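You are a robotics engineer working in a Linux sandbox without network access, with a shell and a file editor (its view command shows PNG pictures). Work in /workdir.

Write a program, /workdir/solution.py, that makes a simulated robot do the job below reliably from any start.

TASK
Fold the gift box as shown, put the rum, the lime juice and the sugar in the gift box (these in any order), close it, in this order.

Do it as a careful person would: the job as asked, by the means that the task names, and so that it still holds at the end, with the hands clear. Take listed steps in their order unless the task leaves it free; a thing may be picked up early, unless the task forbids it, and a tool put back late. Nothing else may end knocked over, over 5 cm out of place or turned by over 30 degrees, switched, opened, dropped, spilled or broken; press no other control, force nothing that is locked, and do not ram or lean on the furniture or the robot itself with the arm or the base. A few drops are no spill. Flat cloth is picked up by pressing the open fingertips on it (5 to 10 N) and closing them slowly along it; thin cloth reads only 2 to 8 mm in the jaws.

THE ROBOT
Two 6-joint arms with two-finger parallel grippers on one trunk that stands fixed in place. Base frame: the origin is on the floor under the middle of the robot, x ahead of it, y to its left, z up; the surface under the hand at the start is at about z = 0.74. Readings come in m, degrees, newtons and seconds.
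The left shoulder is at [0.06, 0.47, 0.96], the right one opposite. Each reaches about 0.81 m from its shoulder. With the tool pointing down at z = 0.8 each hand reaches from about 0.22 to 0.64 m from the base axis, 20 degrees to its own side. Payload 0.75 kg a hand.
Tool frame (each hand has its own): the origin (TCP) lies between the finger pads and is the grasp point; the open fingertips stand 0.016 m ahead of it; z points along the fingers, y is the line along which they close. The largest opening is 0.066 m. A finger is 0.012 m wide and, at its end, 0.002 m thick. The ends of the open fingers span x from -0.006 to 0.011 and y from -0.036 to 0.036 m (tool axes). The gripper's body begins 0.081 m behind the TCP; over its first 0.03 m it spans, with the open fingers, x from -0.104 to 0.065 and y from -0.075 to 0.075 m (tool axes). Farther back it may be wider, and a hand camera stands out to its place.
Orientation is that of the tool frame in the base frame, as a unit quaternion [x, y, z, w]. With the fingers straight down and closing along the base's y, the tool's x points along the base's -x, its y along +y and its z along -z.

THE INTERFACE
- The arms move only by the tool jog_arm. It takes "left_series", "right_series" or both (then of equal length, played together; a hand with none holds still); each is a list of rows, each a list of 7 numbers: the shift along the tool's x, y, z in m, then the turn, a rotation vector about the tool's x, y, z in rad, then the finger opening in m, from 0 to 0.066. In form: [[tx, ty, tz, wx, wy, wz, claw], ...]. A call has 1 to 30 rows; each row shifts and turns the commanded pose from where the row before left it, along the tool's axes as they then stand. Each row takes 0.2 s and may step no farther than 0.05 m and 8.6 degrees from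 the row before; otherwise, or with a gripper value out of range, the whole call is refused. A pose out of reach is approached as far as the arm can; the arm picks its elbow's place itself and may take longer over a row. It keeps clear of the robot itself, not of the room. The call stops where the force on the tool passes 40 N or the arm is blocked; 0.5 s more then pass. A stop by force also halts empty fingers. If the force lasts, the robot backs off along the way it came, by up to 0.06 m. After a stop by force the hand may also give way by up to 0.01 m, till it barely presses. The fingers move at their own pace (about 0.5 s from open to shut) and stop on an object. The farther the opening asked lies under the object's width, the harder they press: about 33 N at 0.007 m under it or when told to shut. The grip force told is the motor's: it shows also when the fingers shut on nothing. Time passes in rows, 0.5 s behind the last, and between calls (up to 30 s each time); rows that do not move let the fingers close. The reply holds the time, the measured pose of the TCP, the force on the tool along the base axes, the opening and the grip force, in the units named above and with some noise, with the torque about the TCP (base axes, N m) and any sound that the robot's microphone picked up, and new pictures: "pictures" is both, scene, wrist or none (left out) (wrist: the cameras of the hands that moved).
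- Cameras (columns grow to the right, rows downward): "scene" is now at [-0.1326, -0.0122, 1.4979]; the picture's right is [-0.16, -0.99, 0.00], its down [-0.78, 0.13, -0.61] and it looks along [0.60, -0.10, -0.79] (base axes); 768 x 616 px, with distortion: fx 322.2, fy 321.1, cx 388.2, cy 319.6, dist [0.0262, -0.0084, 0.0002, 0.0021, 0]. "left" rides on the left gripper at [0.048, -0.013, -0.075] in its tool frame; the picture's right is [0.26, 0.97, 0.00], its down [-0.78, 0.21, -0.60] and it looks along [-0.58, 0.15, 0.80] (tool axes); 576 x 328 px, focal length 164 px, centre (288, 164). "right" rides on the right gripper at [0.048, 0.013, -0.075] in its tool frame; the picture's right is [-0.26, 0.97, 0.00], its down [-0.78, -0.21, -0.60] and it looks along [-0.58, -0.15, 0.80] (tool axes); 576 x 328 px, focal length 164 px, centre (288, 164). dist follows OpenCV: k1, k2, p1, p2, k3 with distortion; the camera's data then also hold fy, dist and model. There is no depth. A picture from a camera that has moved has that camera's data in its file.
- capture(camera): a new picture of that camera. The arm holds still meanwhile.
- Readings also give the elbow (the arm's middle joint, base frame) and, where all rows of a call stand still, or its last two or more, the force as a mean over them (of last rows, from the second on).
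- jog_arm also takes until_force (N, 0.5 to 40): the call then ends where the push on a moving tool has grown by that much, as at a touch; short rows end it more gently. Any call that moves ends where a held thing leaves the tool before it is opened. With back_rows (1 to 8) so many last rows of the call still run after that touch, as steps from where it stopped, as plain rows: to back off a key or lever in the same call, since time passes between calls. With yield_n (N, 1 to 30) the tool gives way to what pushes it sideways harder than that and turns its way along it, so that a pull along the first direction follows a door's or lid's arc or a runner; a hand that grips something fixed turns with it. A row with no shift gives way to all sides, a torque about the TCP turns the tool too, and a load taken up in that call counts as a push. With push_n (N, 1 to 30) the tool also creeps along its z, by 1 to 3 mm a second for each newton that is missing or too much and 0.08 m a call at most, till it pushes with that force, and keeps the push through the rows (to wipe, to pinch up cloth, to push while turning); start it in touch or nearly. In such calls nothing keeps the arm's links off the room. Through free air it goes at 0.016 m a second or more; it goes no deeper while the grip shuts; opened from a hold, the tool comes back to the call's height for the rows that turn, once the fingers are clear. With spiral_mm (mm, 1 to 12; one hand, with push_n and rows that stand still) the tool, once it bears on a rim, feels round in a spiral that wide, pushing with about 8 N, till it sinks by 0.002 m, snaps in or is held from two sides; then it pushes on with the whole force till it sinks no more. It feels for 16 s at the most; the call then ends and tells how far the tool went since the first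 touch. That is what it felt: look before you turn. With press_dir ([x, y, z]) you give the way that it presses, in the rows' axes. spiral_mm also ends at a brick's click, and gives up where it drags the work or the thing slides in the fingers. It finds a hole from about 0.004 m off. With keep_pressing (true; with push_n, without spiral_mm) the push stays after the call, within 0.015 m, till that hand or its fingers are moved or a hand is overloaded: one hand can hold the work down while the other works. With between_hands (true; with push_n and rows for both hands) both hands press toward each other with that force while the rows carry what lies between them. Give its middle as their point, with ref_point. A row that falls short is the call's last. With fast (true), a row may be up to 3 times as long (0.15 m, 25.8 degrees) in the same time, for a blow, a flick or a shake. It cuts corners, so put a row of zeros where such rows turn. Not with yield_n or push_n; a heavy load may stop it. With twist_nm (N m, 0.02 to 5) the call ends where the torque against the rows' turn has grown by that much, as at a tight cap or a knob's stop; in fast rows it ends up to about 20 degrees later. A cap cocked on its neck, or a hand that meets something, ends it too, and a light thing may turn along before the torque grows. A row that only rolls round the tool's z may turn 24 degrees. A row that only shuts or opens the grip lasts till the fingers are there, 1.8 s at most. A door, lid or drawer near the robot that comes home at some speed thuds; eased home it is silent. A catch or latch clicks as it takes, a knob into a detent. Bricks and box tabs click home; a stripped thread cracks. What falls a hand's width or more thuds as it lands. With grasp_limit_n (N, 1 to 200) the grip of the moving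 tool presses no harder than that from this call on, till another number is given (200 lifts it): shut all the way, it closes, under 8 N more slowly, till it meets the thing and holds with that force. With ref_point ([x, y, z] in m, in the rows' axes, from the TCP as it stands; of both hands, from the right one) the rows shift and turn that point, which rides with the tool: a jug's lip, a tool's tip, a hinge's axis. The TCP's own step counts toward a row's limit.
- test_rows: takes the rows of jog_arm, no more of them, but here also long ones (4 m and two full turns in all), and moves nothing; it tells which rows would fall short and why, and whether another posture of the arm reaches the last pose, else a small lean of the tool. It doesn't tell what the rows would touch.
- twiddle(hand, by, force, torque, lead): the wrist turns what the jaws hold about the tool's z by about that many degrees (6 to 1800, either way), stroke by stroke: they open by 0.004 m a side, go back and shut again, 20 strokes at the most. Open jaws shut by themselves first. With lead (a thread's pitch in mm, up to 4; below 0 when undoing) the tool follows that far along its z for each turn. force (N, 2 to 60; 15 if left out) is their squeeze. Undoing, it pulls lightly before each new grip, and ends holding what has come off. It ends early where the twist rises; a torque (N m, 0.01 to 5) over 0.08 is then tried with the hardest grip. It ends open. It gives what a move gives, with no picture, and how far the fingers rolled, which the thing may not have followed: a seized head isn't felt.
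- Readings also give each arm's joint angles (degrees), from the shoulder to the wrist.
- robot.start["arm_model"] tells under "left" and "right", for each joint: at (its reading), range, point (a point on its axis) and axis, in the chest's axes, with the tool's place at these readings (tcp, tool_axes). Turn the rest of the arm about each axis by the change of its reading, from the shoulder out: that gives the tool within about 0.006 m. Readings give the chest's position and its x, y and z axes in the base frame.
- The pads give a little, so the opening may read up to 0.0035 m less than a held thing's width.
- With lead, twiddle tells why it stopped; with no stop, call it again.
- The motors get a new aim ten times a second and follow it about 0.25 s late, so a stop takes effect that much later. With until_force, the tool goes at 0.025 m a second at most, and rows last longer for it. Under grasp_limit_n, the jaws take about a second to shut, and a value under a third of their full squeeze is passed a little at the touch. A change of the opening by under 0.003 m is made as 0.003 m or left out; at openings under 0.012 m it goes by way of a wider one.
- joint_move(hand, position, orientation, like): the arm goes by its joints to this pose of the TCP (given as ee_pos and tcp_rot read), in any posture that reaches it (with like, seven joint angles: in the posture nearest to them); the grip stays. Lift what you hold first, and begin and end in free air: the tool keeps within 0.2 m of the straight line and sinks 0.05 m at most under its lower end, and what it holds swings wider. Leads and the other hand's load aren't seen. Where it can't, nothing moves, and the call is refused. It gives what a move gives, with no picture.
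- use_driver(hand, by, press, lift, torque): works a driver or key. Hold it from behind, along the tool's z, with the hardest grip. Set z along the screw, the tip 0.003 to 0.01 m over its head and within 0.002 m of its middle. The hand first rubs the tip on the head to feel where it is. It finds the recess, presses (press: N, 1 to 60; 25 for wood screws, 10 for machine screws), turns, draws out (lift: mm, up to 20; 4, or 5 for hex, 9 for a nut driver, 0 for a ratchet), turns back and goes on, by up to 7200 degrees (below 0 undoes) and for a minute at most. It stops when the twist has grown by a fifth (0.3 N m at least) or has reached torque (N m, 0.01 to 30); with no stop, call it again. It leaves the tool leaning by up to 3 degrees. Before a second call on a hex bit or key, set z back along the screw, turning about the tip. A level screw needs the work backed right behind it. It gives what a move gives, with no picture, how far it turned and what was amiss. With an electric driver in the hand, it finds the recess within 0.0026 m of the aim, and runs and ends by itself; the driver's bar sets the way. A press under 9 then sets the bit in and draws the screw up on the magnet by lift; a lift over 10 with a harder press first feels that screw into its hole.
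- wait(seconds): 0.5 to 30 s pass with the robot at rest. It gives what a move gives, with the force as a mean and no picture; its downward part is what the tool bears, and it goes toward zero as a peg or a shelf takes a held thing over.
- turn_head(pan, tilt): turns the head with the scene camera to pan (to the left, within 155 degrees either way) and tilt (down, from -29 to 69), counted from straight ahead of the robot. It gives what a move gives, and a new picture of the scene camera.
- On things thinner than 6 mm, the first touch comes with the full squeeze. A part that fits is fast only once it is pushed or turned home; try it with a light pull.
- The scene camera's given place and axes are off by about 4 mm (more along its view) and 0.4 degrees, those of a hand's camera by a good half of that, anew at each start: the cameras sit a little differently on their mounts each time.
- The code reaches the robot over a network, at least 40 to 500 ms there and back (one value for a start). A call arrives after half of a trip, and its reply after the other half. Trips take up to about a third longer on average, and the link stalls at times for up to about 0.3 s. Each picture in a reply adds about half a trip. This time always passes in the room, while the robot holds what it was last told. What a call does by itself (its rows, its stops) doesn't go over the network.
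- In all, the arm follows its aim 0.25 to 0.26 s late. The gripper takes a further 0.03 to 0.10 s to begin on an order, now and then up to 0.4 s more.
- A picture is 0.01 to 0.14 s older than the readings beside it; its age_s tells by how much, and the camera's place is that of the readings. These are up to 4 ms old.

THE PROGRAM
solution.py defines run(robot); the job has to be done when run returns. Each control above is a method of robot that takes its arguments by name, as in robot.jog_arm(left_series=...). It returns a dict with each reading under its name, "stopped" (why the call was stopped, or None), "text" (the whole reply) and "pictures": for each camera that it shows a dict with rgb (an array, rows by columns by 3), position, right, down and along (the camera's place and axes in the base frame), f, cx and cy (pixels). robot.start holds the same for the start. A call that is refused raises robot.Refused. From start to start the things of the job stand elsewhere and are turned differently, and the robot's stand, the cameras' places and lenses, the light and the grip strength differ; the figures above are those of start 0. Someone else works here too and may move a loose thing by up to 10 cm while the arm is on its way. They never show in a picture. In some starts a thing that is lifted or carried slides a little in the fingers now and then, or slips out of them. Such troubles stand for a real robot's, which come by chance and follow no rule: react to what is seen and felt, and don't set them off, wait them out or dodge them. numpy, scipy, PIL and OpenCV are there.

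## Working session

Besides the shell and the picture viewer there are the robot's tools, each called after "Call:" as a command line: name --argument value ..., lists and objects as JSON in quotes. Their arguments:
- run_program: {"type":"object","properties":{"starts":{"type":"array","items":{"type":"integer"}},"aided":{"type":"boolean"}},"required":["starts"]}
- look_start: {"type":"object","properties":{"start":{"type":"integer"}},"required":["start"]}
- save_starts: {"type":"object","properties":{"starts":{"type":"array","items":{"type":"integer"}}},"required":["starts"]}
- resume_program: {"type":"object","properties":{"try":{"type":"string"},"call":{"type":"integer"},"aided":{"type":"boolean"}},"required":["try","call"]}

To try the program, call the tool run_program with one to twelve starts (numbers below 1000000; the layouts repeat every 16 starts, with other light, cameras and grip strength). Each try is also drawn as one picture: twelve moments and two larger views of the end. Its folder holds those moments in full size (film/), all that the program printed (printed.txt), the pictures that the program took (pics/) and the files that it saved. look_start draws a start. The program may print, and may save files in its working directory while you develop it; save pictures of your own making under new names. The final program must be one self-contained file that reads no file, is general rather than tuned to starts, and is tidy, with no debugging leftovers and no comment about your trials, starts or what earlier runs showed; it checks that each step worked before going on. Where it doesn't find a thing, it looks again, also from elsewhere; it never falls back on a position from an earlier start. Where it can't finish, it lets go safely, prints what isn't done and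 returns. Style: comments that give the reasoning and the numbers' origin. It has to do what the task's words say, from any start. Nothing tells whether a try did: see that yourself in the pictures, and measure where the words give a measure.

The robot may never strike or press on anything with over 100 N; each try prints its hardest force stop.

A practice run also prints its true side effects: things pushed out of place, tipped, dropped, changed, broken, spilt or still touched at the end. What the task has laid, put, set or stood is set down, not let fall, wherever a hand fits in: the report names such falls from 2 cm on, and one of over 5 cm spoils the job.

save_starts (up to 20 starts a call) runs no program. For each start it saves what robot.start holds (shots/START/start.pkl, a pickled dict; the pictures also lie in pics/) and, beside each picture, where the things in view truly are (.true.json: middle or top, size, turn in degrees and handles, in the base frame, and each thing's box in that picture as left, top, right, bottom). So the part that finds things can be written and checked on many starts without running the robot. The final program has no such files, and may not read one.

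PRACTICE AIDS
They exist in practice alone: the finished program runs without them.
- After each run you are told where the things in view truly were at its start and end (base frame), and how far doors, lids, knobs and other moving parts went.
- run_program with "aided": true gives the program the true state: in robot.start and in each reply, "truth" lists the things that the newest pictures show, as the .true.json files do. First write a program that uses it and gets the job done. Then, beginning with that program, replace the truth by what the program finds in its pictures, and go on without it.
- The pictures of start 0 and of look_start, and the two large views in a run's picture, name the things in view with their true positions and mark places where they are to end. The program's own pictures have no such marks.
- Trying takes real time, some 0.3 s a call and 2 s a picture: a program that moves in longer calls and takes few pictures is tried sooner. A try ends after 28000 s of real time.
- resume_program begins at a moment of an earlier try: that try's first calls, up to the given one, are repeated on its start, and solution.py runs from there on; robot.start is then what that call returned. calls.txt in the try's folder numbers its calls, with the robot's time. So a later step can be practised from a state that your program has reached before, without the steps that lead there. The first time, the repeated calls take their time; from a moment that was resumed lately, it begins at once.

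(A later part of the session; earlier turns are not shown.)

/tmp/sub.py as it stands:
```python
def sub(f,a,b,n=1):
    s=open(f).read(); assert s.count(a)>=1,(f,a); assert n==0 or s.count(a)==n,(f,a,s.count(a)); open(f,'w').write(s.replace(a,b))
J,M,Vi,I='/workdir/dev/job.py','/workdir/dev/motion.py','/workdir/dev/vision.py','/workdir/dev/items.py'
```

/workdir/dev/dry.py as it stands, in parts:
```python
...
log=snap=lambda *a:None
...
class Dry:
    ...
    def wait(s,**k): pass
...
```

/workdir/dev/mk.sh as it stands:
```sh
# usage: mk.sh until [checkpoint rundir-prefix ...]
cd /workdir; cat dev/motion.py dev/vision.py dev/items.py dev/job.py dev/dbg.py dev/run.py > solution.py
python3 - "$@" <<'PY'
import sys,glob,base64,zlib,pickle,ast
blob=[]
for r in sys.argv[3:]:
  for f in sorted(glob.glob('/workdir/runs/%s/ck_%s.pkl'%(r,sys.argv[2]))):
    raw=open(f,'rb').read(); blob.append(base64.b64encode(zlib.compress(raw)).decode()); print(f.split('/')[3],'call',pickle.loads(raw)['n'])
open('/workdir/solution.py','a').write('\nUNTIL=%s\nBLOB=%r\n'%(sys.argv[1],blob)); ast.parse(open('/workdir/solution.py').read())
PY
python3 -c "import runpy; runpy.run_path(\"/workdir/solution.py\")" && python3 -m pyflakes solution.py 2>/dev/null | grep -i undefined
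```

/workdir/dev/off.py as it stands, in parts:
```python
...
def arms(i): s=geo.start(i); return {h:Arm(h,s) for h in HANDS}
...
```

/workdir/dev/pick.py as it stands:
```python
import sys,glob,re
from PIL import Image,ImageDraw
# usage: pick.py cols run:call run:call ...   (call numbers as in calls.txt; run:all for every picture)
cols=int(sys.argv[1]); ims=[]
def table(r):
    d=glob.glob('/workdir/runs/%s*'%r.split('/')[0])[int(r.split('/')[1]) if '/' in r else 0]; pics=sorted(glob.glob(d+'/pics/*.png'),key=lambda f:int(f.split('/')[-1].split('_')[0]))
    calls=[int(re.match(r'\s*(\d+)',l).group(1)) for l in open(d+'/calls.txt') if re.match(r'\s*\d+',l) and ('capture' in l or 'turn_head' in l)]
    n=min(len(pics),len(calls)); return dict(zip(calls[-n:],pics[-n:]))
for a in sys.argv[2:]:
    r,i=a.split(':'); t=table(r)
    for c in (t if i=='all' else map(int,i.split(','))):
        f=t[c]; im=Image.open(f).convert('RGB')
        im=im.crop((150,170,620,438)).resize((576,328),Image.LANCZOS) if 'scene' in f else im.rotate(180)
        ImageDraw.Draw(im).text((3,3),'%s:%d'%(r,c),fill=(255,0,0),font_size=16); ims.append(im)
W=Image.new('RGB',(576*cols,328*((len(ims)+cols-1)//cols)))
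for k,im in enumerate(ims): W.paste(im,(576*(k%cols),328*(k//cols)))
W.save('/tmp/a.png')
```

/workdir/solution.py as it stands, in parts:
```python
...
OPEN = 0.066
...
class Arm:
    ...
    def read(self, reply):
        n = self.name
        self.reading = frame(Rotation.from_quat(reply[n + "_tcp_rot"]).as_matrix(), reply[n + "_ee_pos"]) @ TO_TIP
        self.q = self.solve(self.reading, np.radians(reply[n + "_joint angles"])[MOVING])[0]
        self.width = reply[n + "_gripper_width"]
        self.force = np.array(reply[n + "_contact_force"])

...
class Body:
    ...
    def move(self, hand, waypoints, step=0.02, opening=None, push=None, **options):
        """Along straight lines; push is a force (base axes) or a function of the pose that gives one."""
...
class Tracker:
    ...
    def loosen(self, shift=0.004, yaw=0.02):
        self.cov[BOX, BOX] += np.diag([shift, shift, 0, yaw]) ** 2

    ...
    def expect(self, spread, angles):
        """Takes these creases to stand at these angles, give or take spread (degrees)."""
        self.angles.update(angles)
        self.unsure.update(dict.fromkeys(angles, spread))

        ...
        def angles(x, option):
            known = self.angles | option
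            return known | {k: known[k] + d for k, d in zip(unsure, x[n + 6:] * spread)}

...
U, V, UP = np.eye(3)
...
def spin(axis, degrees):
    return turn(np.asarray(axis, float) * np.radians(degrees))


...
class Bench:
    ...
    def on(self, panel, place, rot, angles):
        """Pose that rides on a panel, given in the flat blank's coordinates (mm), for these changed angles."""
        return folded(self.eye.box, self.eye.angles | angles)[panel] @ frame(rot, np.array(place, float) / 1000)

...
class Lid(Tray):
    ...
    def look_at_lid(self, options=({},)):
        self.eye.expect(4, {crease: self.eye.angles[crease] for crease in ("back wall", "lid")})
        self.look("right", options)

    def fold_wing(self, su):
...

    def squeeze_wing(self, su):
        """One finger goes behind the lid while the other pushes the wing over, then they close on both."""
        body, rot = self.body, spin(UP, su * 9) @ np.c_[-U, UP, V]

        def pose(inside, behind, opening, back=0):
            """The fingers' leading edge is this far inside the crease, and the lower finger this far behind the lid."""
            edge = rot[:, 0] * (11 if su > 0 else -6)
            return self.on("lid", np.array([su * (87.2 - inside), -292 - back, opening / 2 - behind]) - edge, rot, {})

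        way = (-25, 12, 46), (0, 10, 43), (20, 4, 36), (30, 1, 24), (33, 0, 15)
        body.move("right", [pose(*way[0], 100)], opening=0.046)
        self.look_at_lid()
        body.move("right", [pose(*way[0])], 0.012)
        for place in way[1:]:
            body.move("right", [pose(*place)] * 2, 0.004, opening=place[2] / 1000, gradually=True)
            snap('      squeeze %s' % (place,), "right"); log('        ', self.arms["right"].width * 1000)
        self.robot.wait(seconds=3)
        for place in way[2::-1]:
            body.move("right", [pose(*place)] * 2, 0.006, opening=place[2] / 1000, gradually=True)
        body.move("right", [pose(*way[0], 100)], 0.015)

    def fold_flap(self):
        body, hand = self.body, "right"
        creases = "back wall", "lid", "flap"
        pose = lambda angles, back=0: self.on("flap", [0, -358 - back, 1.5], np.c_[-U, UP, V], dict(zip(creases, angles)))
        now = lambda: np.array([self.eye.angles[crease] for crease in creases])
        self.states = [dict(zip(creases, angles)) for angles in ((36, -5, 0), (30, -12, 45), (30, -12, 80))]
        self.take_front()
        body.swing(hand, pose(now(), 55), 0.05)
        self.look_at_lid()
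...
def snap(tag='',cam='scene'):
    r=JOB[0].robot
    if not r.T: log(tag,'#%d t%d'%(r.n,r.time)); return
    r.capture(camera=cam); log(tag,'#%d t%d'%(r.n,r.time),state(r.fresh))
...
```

```bash
cd /workdir; cut -c1-190 runs/100_start48/log.txt; n=$(grep -E "squeeze" runs/100_start48/log.txt | grep -o '#[0-9]*' | tr -d '#' | paste -sd,); m=$(grep -E "^ +(in|touch|up|tipped) " runs/100_start48/log.txt | grep -o '#[0-9]*' | tr -d '#' | paste -sd,); python3 dev/pick.py 3 100_start48:$m,$n
```

```text
== 10 raise the back wall
      width left 8.3
      look #421 right 250 295 1.7 True err [ 0.8 -1.1] 0.2 | FW90 WT80 IW100 fFE90 nFE90 fBE99 nBE100 fS90 nS90 box(360 72 742 y-1 t0) rum(317 442 751 y138 t0) lime(319 -516 750 y-180 t0) su
      tipped #423 t845 BW-5 box(362 96 804 y0 t40)
      in #425 t849 BW0 box(361 96 804 y0 t40)
      touch #427 t851 WT82 LID3 BW5 box(361 98 806 y0 t42)
      up #429 t858 LID1 BW91 box(360 71 759 y0 t10)
         [ 1.  -1.2  1.2] [ -6.3 -16.1   4.8] [-7.5 15.4  1.7]
      look #436 scene 327 360 0.8 True err [1.6 0.3] -0.6 | BW37 box(357 69 741 y0 t0) | est/true 
   end #437 t894 box(357 68 741 y0 t0)
== 11 fold the far wing
      width left 8.3
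      look #439 right 287 332 0.8 True err [2.2 1.6] -0.3 |  | est/true 
      width right 1.8
      bent #444 t912 FL-5 fW138 LID-3 BW39 box(358 67 742 y0 t0)
      width right 1.9
      look #449 right 136 166 0.5 True err [-0.3  3. ] -0.2 | FL-1 fW74 box(358 67 741 y0 t0) | est/true 
      squeeze (0, 10, 43) #452 t929 fW87 box(357 67 741 y-1 t0)
         42.8
      squeeze (20, 4, 36) #454 t931 fW94 BW35 box(352 66 741 y-3 t0)
         36.9
      squeeze (30, 1, 24) #456 t933 fW96 box(349 66 742 y-5 t0)
         24.0
      squeeze (33, 0, 15) #458 t935 BW37 box(348 65 741 y-5 t0)
         15.1
      look #464 right 241 262 3.6 True err [1.2 3.6] 0.1 | fW78 box(350 65 741 y-4 t0) | est/true fW 95/78
   end #465 t946 
== 12 fold the near wing
      width left 8.5
      look #467 right 372 428 2.2 True err [3.3 5.2] -0.1 |  | est/true 
      width right 1.8
      bent #472 t965 FL-11 nW137 box(351 65 743 y-4 t1)
      width right 1.9
      look #477 right 363 449 2.0 True err [2.1 3.4] -0.6 | FL-1 nW75 box(353 65 741 y-2 t0) | est/true 
      squeeze (0, 10, 43) #480 t981 nW84 BW34 box(354 65 741 y-1 t0)
         42.9
      squeeze (20, 4, 36) #482 t983 nW91 box(359 65 742 y1 t0)
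         36.7
      squeeze (30, 1, 24) #484 t985 nW99 box(361 66 741 y2 t0)
         24.0
      squeeze (33, 0, 15) #486 t987 box(362 66 742 y3 t0)
         15.4
      look #492 right 329 432 4.0 True err [1.2 2.3] -0.8 | nW78 box(362 66 741 y2 t0) | est/true 
!! fold the near wing: the wing doesn't stay upright
   FAILED #493 t998 
   FAILED left #494 t998 
   FAILED right #495 t998 
   end #505 t1018 WT80 box(361 66 741 y2 t0)
!! GAVE UP 12 fold the near wing
```

View /tmp/a.png

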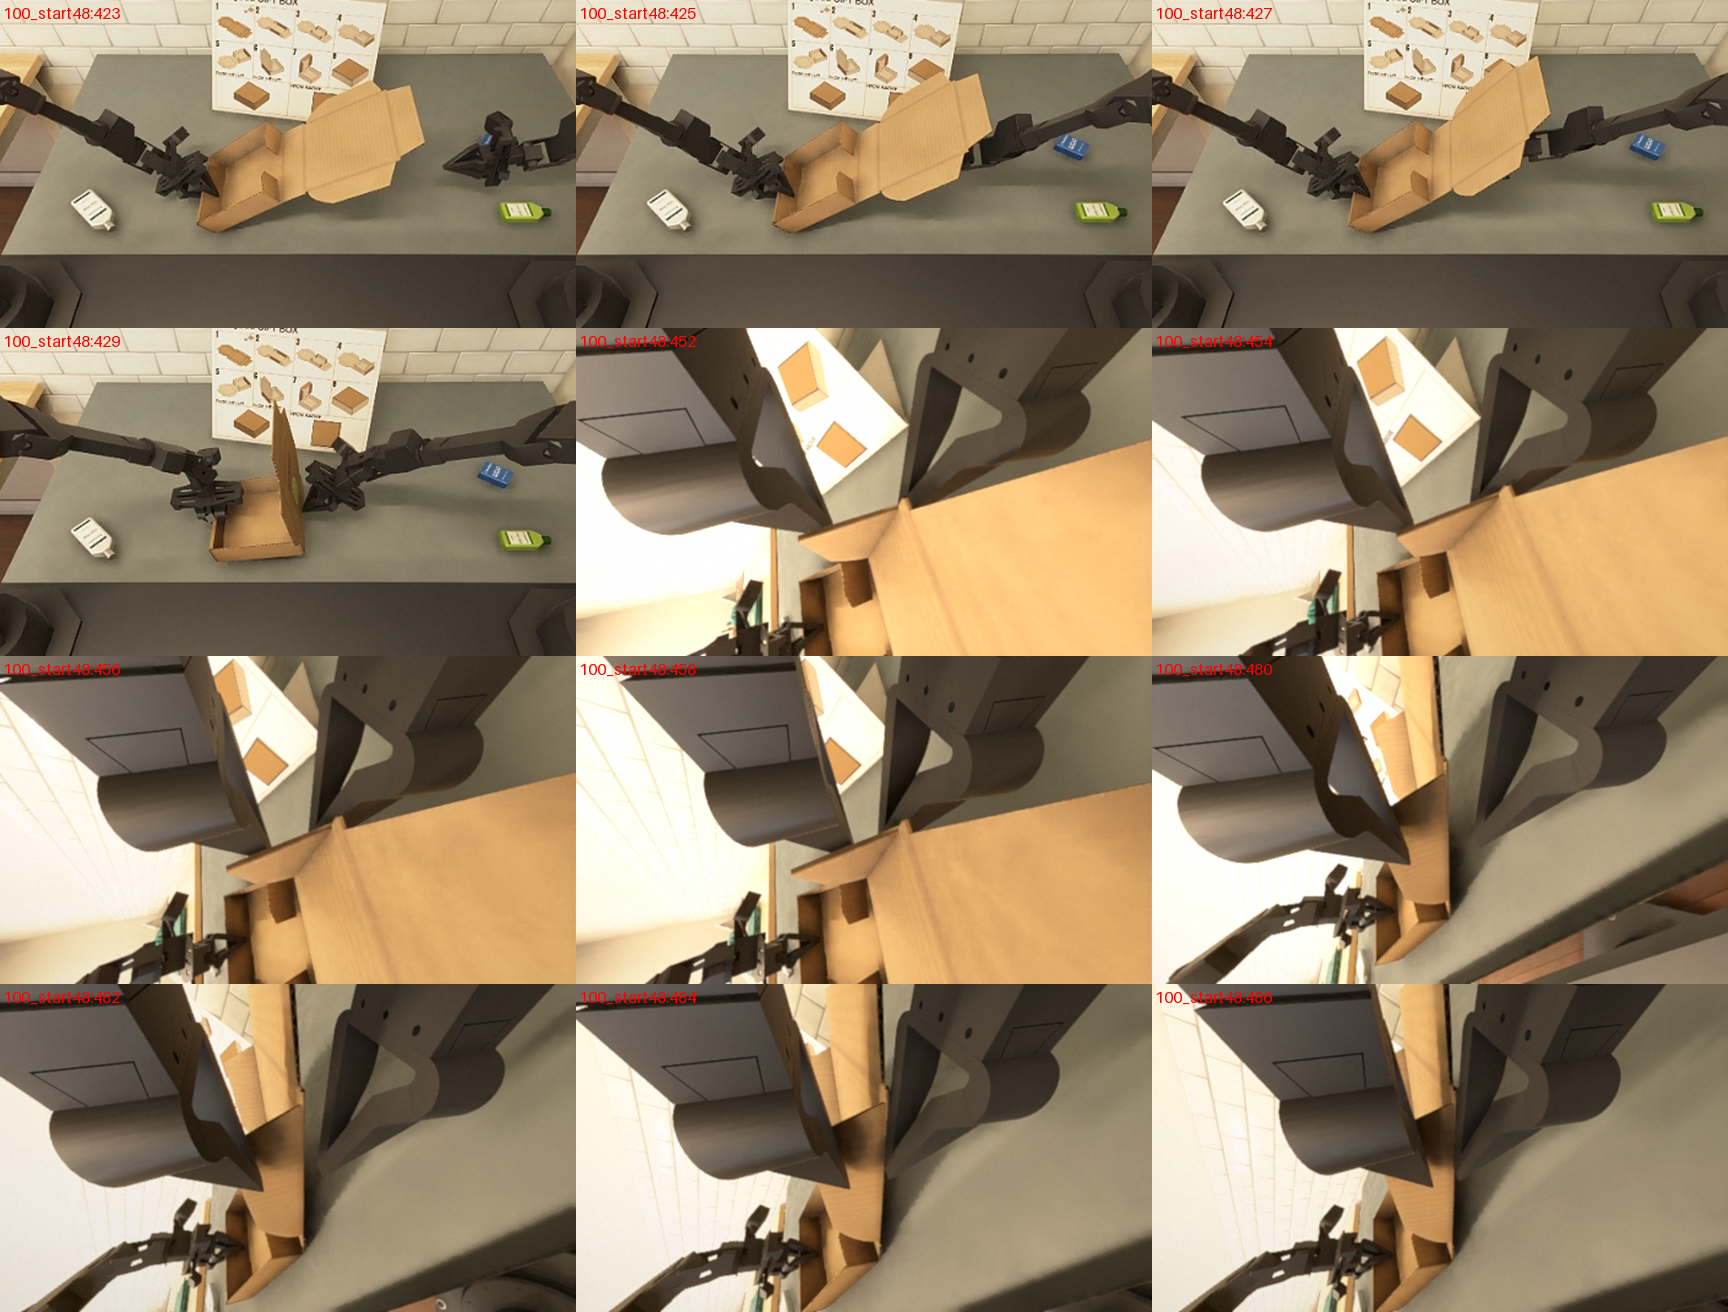

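```bash
cd /workdir; python3 - <<'E'
exec(open('/tmp/sub.py').read())
s=open(J).read()
a=s.index("    def squeeze_wing(self"); b=s.index("    def fold_flap(self")
new='''    def squeeze_wing(self, su):
        """Presses a wing nearly flat, with one finger on its edge and the other behind the lid."""
        body = self.body

        def pose(inside, behind, slant, opening, back=0):
            """The lower finger is this far inside the crease and behind the lid; the upper one is slanted outward."""
            rot = spin(V, su * slant) @ np.c_[-U, UP, V]
            lower = np.array([su * (87.2 - inside), -287 - back, -behind])
            return self.on("lid", lower + opening / 2 * rot[:, 1] - 2.5 * rot[:, 0], rot, {})

        way = (2, 10, 0, 66), (17, 7, 30, 66), (18, 7, 30, 60), (22, 4, 16, 52), (24, 0, 0, 39), (25, 0, 0, 14)
        body.move("right", [pose(-25, 10, 0, 66, 100)], opening=OPEN)
        self.look_at_lid()
        body.move("right", [pose(-25, 10, 0, 66), pose(*way[0])], 0.01)
        snap('      around', "right")
        for place in way[1:]:
            body.move("right", [pose(*place)] * 3, 0.003, opening=place[3] / 1000, gradually=True)
            snap('      squeeze %s' % (place,), "right"); log('        ', self.arms["right"].width * 1000)
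        self.robot.wait(seconds=3)
        for place in way[-2], (12, 10, 0, 66):
            body.move("right", [pose(*place)] * 3, 0.004, opening=place[3] / 1000, gradually=True)
        body.move("right", [pose(-25, 10, 0, 66), pose(-25, 10, 0, 66, 100)], 0.012)

'''
s=s[:a]+new+s[b:]
open(J,'w').write(s)
sub(J,'''        self.eye.expect(4, {crease: self.eye.angles[crease] for crease in ("back wall", "lid")})
''','''        self.eye.expect(4, {crease: self.eye.angles[crease] for crease in ("back wall", "lid")})
        self.eye.loosen(0.004, 0.04)
''')
E
python3 dev/dry.py 9 | cut -c1-230 | grep -E "wing"; sh dev/mk.sh 15 11 '100_start48'; echo "TRIES=1" >> solution.py
```

```text
fold the far wing          hands 291 table 82 plate 121 -card -560 straight 78 J5 35 limit 13[fold_wing:555] lid 2[squeeze_wing:582/fold_wing:562] 
fold the near wing         hands 322 table 85 plate 10 -card -446 straight 111 J5 40 limit 15[fold_wing:551] lid 7[squeeze_wing:586/fold_wing:562] 
raise the back wall again  hands 142 table 55 plate 109 -card -424 straight 100 J5 28 limit 37 lid -11[swing_wall:514/raise_back_wall:525] 
100_start48 call 437
```

Call:
resume_program --try "100_start48" --call 437 --aided true

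```text
start 48: the program ran to its end; ended at 970 s after 42 calls; force stops 0; side effects: none; picture: runs/101_start48/film.png
truly, at the start (base frame, m): gift box middle [0.375, -0.069, 0.741], turned -167.0 degrees; rum middle [0.313, 0.324, 0.751], turned 140.0 degrees; gift box inside top [0.375, -0.071, 0.743], turned -167.0 degrees; lime juice middle [0.274, -0.44, 0.75], turned -178.0 degrees; sugar middle [0.512, -0.509, 0.751], turned -35.0 degrees; gift box front wall middle [0.347, 0.051, 0.741], turned to -0.0 degrees (shut 90.0, open 0.0); gift box wall top middle [0.34, 0.08, 0.741], turned to -0.0 degrees (shut 90.0, open 0.0); gift box inner wall middle [0.334, 0.108, 0.741], turned to -0.0 degrees (shut 90.0, open 0.0); gift box right front ear middle [0.232, 0.023, 0.741], turned to -0.0 degrees (shut 90.0, open 0.0); gift box right side middle [0.259, -0.096, 0.741], turned to 0.0 degrees (shut 90.0, open 0.0); gift box left front ear middle [0.462, 0.076, 0.741], turned to -0.0 degrees (shut 90.0, open 0.0); gift box left side middle [0.49, -0.043, 0.741], turned to 0.0 degrees (shut 90.0, open 0.0); gift box right lid wing middle [0.324, -0.332, 0.741], turned to 0.0 degrees (shut 90.0, open 0.0); gift box back wall middle [0.402, -0.19, 0.741], turned to -0.0 degrees (shut 90.0, open 0.0); gift box lid middle [0.429, -0.305, 0.741], turned to 0.0 degrees (shut 90.0, open 0.0); gift box lid flap middle [0.454, -0.415, 0.741], turned to 0.0 degrees (shut 90.0, open 0.0)
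truly, at the end (base frame, m): gift box middle [0.353, 0.066, 0.741], turned 177.0 degrees; rum middle [0.317, 0.442, 0.751], turned 138.0 degrees; gift box inside top [0.353, 0.065, 0.743], turned 177.0 degrees; lime juice middle [0.319, -0.516, 0.75], turned 180.0 degrees; sugar middle [0.512, -0.509, 0.751], turned -35.0 degrees; gift box lid flap middle [0.337, -0.247, 0.881], turned to -0.6 degrees (shut 90.0, open 0.0); gift box lid middle [0.341, -0.151, 0.82], turned to -0.9 degrees (shut 90.0, open 0.0); gift box wall top middle [0.357, 0.16, 0.795], turned to 80.3 degrees (shut 90.0, open 0.0); gift box left lid wing middle [0.433, -0.148, 0.839], turned to 78.1 degrees (shut 90.0, open 0.0); gift box right lid wing middle [0.234, -0.149, 0.822], turned to 0.1 degrees (shut 90.0, open 0.0); gift box front wall middle [0.358, 0.163, 0.768], turned to 89.5 degrees (shut 90.0, open 0.0); gift box inner wall middle [0.357, 0.156, 0.77], turned to 98.8 degrees (shut 90.0, open 0.0); gift box right side middle [0.261, 0.071, 0.768], turned to 89.8 degrees (shut 90.0, open 0.0); gift box back wall middle [0.347, -0.052, 0.756], turned to 33.6 degrees (shut 90.0, open 0.0); gift box left side middle [0.444, 0.061, 0.768], turned to 90.1 degrees (shut 90.0, open 0.0)
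truly, parts that move: gift box front wall turns from 90 (shut) to 0 (open) degrees: -0 at the start, -0 to 90.4 on the way, 89.5 at the end; gift box wall top turns from 90 (shut) to 0 (open) degrees: -0 at the start, -0 to 81.9 on the way, 80.3 at the end; gift box inner wall turns from 90 (shut) to 0 (open) degrees: -0 at the start, -0 to 100 on the way, 98.8 at the end; gift box right front ear turns from 90 (shut) to 0 (open) degrees: -0 at the start, -0 to 90 on the way, 89.6 at the end; gift box right side turns from 90 (shut) to 0 (open) degrees: 0 at the start, 0 to 89.9 on the way, 89.8 at the end; gift box left front ear turns from 90 (shut) to 0 (open) degrees: -0 at the start, -0 to 89.6 on the way, 89.6 at the end; gift box left side turns from 90 (shut) to 0 (open) degrees: 0 at the start, 0 to 90.1 on the way, 90.1 at the end; gift box right lid wing turns from 90 (shut) to 0 (open) degrees: 0 at the start, 0 to 0.2 on the way, 0.1 at the end
fold the far wing: the wing doesn't stay upright
GAVE UP 11 fold the far wing
```

```bash
cd /workdir; cut -c1-190 runs/101_start48/log.txt; n=$(grep -E "squeeze|around" runs/101_start48/log.txt | grep -o '#[0-9]*' | tr -d '#' | paste -sd,); python3 dev/pick.py 3 101_start48:$n
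```

```text
== 11 fold the far wing
      width left 8.3
      look #439 right 304 335 0.9 True err [2.4 1.1] -0.2 | FW90 WT81 IW99 fBE99 nBE100 fS90 nS90 BW37 box(357 68 741 y0 t0) rum(317 442 751 y138 t0) lime(319 -516 750 y-180 t0) sugar(512 -5
      width right 1.8
      bent #444 t912 FL-4 fW138 LID-3 BW40 box(358 67 742 y0 t0)
      width right 1.9
      look #449 right 123 125 0.8 True err [1.3 1.2] -0.4 | FL-1 fW75 BW38 box(358 67 741 y0 t0) | est/true 
      around #451 t927 
      squeeze (17, 7, 30, 66) #453 t930 fFE90 box(357 67 741 y-1 t0)
         65.8
      squeeze (18, 7, 30, 60) #455 t932 FL3 LID0 BW35 box(356 67 741 y-1 t0)
         60.1
      squeeze (22, 4, 16, 52) #457 t934 FL1 fW92 box(354 66 741 y-2 t0)
         53.2
      squeeze (24, 0, 0, 39) #459 t936 fW109 box(353 66 741 y-3 t0)
         43.0
      squeeze (25, 0, 0, 14) #461 t939 LID9 BW24
         42.6
      look #466 right 128 150 1.9 True err [3.3 4. ] -1.0 | FL-1 fW78 LID-1 BW34 box(352 66 741 y-3 t0) | est/true 
!! fold the far wing: the wing doesn't stay upright
   FAILED #467 t950 
   FAILED left #468 t950 
   FAILED right #469 t950 
   end #479 t969 box(353 66 741 y-3 t0)
!! GAVE UP 11 fold the far wing
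```

View /tmp/a.png

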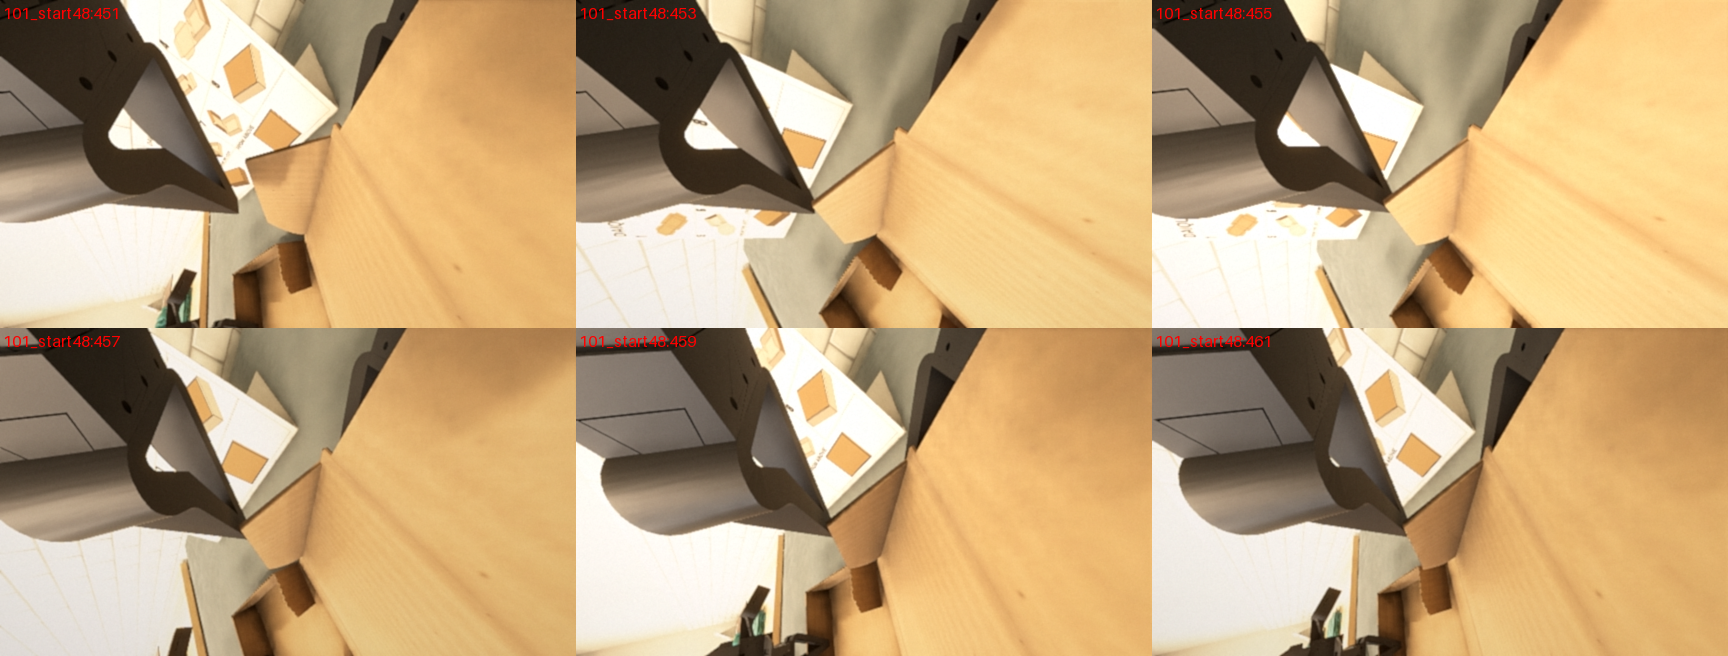

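```bash
cd /workdir; python3 - <<'E'
exec(open('/tmp/sub.py').read())
sub(J,"way = (2, 10, 0, 66), (17, 7, 30, 66), (18, 7, 30, 60), (22, 4, 16, 52), (24, 0, 0, 39), (25, 0, 0, 14)",
 "way = (2, 10, 0, 66), (24, 10, 39, 66), (35, 10, 39, 66), (34, 7.5, 28, 55), (33, 4.5, 16, 41), (32, 0.5, 2, 26), (32, 0, 0, 14)")
sub(J,"""        body.move("right", [pose(-25, 10, 0, 66), pose(*way[0])], 0.01)
        snap('      around'""","""        body.move("right", [pose(-25, 10, 0, 66), pose(*way[0])], 0.01, grasp_limit_n=14)
        snap('      around'""")
sub(J,"for place in way[-2], (12, 10, 0, 66):","for place in way[-2], (22, 10, 8, 66):")
E
python3 dev/dry.py 9 | cut -c1-230 | grep -E "wing"; sh dev/mk.sh 15 11 '100_start48'; echo "TRIES=1" >> solution.py
```

```text
fold the far wing          hands 291 table 77 plate 121 -card -560 straight 78 J5 35 limit 13[fold_wing:555] lid 2[squeeze_wing:582/fold_wing:562] 
fold the near wing         hands 322 table 85 plate 10 -card -446 straight 111 J5 40 limit 15[fold_wing:551] lid 7[squeeze_wing:582/fold_wing:562] 
raise the back wall again  hands 142 table 55 plate 109 -card -424 straight 100 J5 28 limit 37 lid -11[swing_wall:514/raise_back_wall:525] 
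100_start48 call 437
```

Call:
resume_program --try "100_start48" --call 437 --aided true

```text
start 48: the program ran to its end; ended at 974 s after 46 calls; force stops 0; side effects: none; picture: runs/102_start48/film.png
truly, at the start (base frame, m): gift box middle [0.375, -0.069, 0.741], turned -167.0 degrees; rum middle [0.313, 0.324, 0.751], turned 140.0 degrees; gift box inside top [0.375, -0.071, 0.743], turned -167.0 degrees; lime juice middle [0.274, -0.44, 0.75], turned -178.0 degrees; sugar middle [0.512, -0.509, 0.751], turned -35.0 degrees; gift box front wall middle [0.347, 0.051, 0.741], turned to -0.0 degrees (shut 90.0, open 0.0); gift box wall top middle [0.34, 0.08, 0.741], turned to -0.0 degrees (shut 90.0, open 0.0); gift box inner wall middle [0.334, 0.108, 0.741], turned to -0.0 degrees (shut 90.0, open 0.0); gift box right front ear middle [0.232, 0.023, 0.741], turned to -0.0 degrees (shut 90.0, open 0.0); gift box right side middle [0.259, -0.096, 0.741], turned to 0.0 degrees (shut 90.0, open 0.0); gift box left front ear middle [0.462, 0.076, 0.741], turned to -0.0 degrees (shut 90.0, open 0.0); gift box left side middle [0.49, -0.043, 0.741], turned to 0.0 degrees (shut 90.0, open 0.0); gift box right lid wing middle [0.324, -0.332, 0.741], turned to 0.0 degrees (shut 90.0, open 0.0); gift box back wall middle [0.402, -0.19, 0.741], turned to -0.0 degrees (shut 90.0, open 0.0); gift box lid middle [0.429, -0.305, 0.741], turned to 0.0 degrees (shut 90.0, open 0.0); gift box lid flap middle [0.454, -0.415, 0.741], turned to 0.0 degrees (shut 90.0, open 0.0)
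truly, at the end (base frame, m): gift box middle [0.351, 0.066, 0.741], turned 176.0 degrees; rum middle [0.317, 0.442, 0.751], turned 138.0 degrees; gift box inside top [0.351, 0.065, 0.743], turned 176.0 degrees; lime juice middle [0.319, -0.516, 0.75], turned 180.0 degrees; sugar middle [0.512, -0.509, 0.751], turned -35.0 degrees; gift box lid flap middle [0.329, -0.237, 0.895], turned to -1.2 degrees (shut 90.0, open 0.0); gift box lid middle [0.336, -0.146, 0.828], turned to -0.9 degrees (shut 90.0, open 0.0); gift box wall top middle [0.357, 0.16, 0.795], turned to 80.3 degrees (shut 90.0, open 0.0); gift box left lid wing middle [0.426, -0.143, 0.847], turned to 82.0 degrees (shut 90.0, open 0.0); gift box right lid wing middle [0.228, -0.141, 0.83], turned to 0.1 degrees (shut 90.0, open 0.0); gift box front wall middle [0.358, 0.163, 0.768], turned to 89.5 degrees (shut 90.0, open 0.0); gift box inner wall middle [0.357, 0.156, 0.77], turned to 98.9 degrees (shut 90.0, open 0.0); gift box right side middle [0.259, 0.073, 0.768], turned to 89.8 degrees (shut 90.0, open 0.0); gift box back wall middle [0.342, -0.051, 0.758], turned to 37.3 degrees (shut 90.0, open 0.0); gift box left side middle [0.442, 0.06, 0.768], turned to 90.1 degrees (shut 90.0, open 0.0)
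truly, parts that move: gift box front wall turns from 90 (shut) to 0 (open) degrees: -0 at the start, -0 to 89.9 on the way, 89.5 at the end; gift box wall top turns from 90 (shut) to 0 (open) degrees: -0 at the start, -0 to 81.1 on the way, 80.3 at the end; gift box inner wall turns from 90 (shut) to 0 (open) degrees: -0 at the start, -0 to 99.4 on the way, 98.9 at the end; gift box right front ear turns from 90 (shut) to 0 (open) degrees: -0 at the start, -0 to -0 on the way, -0 at the end; gift box right side turns from 90 (shut) to 0 (open) degrees: 0 at the start, 0 to 89.9 on the way, 89.8 at the end; gift box left front ear turns from 90 (shut) to 0 (open) degrees: -0 at the start, -0 to 89.6 on the way, 89.6 at the end; gift box left side turns from 90 (shut) to 0 (open) degrees: 0 at the start, 0 to 90.1 on the way, 90.1 at the end; gift box right lid wing turns from 90 (shut) to 0 (open) degrees: 0 at the start, 0 to 0.2 on the way, 0.1 at the end
fold the far wing: the wing doesn't stay upright
GAVE UP 11 fold the far wing
```

```bash
cd /workdir; ls dev; wc dev/*.py; cut -c1-190 runs/102_start48/log.txt | tail -70
```

```text
an1.py
an2.py
an3.py
an4.py
an5.py
an6.py
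base0.py
bench.py
dbg.py
dry.py
exp.py
exp_old.py
fallback_v099.py
final.sh
geo.py
it0.py
it1.py
it2.py
items.py
job.py
job_old.py
job_v058.py
job_v075.py
job_v078.py
job_v089.py
job_v092.py
job_v094.py
job_v097b.py
job_v099.py
kin0.py
main.py
mk.sh
motion.py
motion_old.py
off.py
pick.py
pr.sh
replay.py
run.py
sheet.py
vision.py
vision_v090.py
vision_v097.py
vision_v097b.py
     9     16    422 dev/an1.py
    30    109   1640 dev/an2.py
    23     60   1431 dev/an3.py
    19     61   1404 dev/an4.py
    25     89   1779 dev/an5.py
    20     68   1287 dev/an6.py
    30     99   1667 dev/base0.py
    13     53    732 dev/bench.py
   110    510   6768 dev/dbg.py
    78    314   4824 dev/dry.py
    67    527   4173 dev/exp.py
   120    335   6860 dev/exp_old.py
  1645  10357  83727 dev/fallback_v099.py
    33    103   1662 dev/geo.py
    22     59   1306 dev/it0.py
    17     64    990 dev/it1.py
     9     53    648 dev/it2.py
   115    821   6417 dev/items.py
   931   5969  49761 dev/job.py
   105    623   5032 dev/job_old.py
   325   2079  16610 dev/job_v058.py
   470   2882  23953 dev/job_v075.py
   759   4683  39033 dev/job_v078.py
   817   5144  42690 dev/job_v089.py
   832   5326  44029 dev/job_v092.py
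   877   5519  46096 dev/job_v094.py
   893   5710  47341 dev/job_v097b.py
   897   5758  47800 dev/job_v099.py
    21     47   1085 dev/kin0.py
    10     35    290 dev/main.py
   283   1388  12236 dev/motion.py
   200    925   8133 dev/motion_old.py
     9     32    468 dev/off.py
    17     85   1115 dev/pick.py
    33    121   1883 dev/replay.py
     3     12    169 dev/run.py
    19     80   1152 dev/sheet.py
   363   2496  18666 dev/vision.py
   323   2180  16331 dev/vision_v090.py
   337   2334  17592 dev/vision_v097.py
   343   2355  17775 dev/vision_v097b.py
 11252  69481 586977 total
== 11 fold the far wing
      width left 8.3
      look #439 right 293 330 0.9 True err [2.  2.1] -0.4 | FW90 WT81 IW99 fBE99 nBE100 fS90 nS90 BW37 box(357 68 741 y0 t0) rum(317 442 751 y138 t0) lime(319 -516 750 y-180 t0) sugar(512 -5
      width right 1.8
      bent #444 t912 FL-6 fW138 LID-3 BW39 box(357 67 742 y0 t0)
      width right 1.9
      look #449 right 112 126 0.6 True err [0.8 1.4] -0.6 | FL-1 fW74 box(358 67 741 y0 t0) | est/true 
      around #451 t927 fFE90 box(357 67 741 y0 t0)
      squeeze (24, 10, 39, 66) #453 t930 BW37 box(355 67 741 y-2 t0)
         65.8
      squeeze (35, 10, 39, 66) #455 t932 BW39 box(353 66 741 y-3 t0)
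         65.8
      squeeze (34, 7.5, 28, 55) #457 t934 fW84 box(351 66 741 y-4 t0)
         55.0
      squeeze (33, 4.5, 16, 41) #459 t936 FL1 fW100 LID-1 BW36
         42.4
      squeeze (32, 0.5, 2, 26) #461 t938 FL-2 fW122 LID-4 BW38 box(350 66 741 y-5 t0)
         26.7
      STOP 462 stopped in row 2 (right hand): the held thing left the tool; the commanded pose is now the
      STOP 463 stopped in row 2 (right hand): the held thing left the tool; the commanded pose is now the
      squeeze (32, 0, 0, 14) #465 t944 fW137 box(349 67 741 y-5 t0)
         13.8
      look #470 right 213 240 2.4 True err [1.4 2.8] 0.1 | fW82 LID-1 box(350 66 741 y-5 t0) | est/true 
!! fold the far wing: the wing doesn't stay upright
   FAILED #471 t955 
   FAILED left #472 t955 
   FAILED right #473 t955 
   end #483 t973 box(351 66 741 y-4 t0)
!! GAVE UP 11 fold the far wing
```

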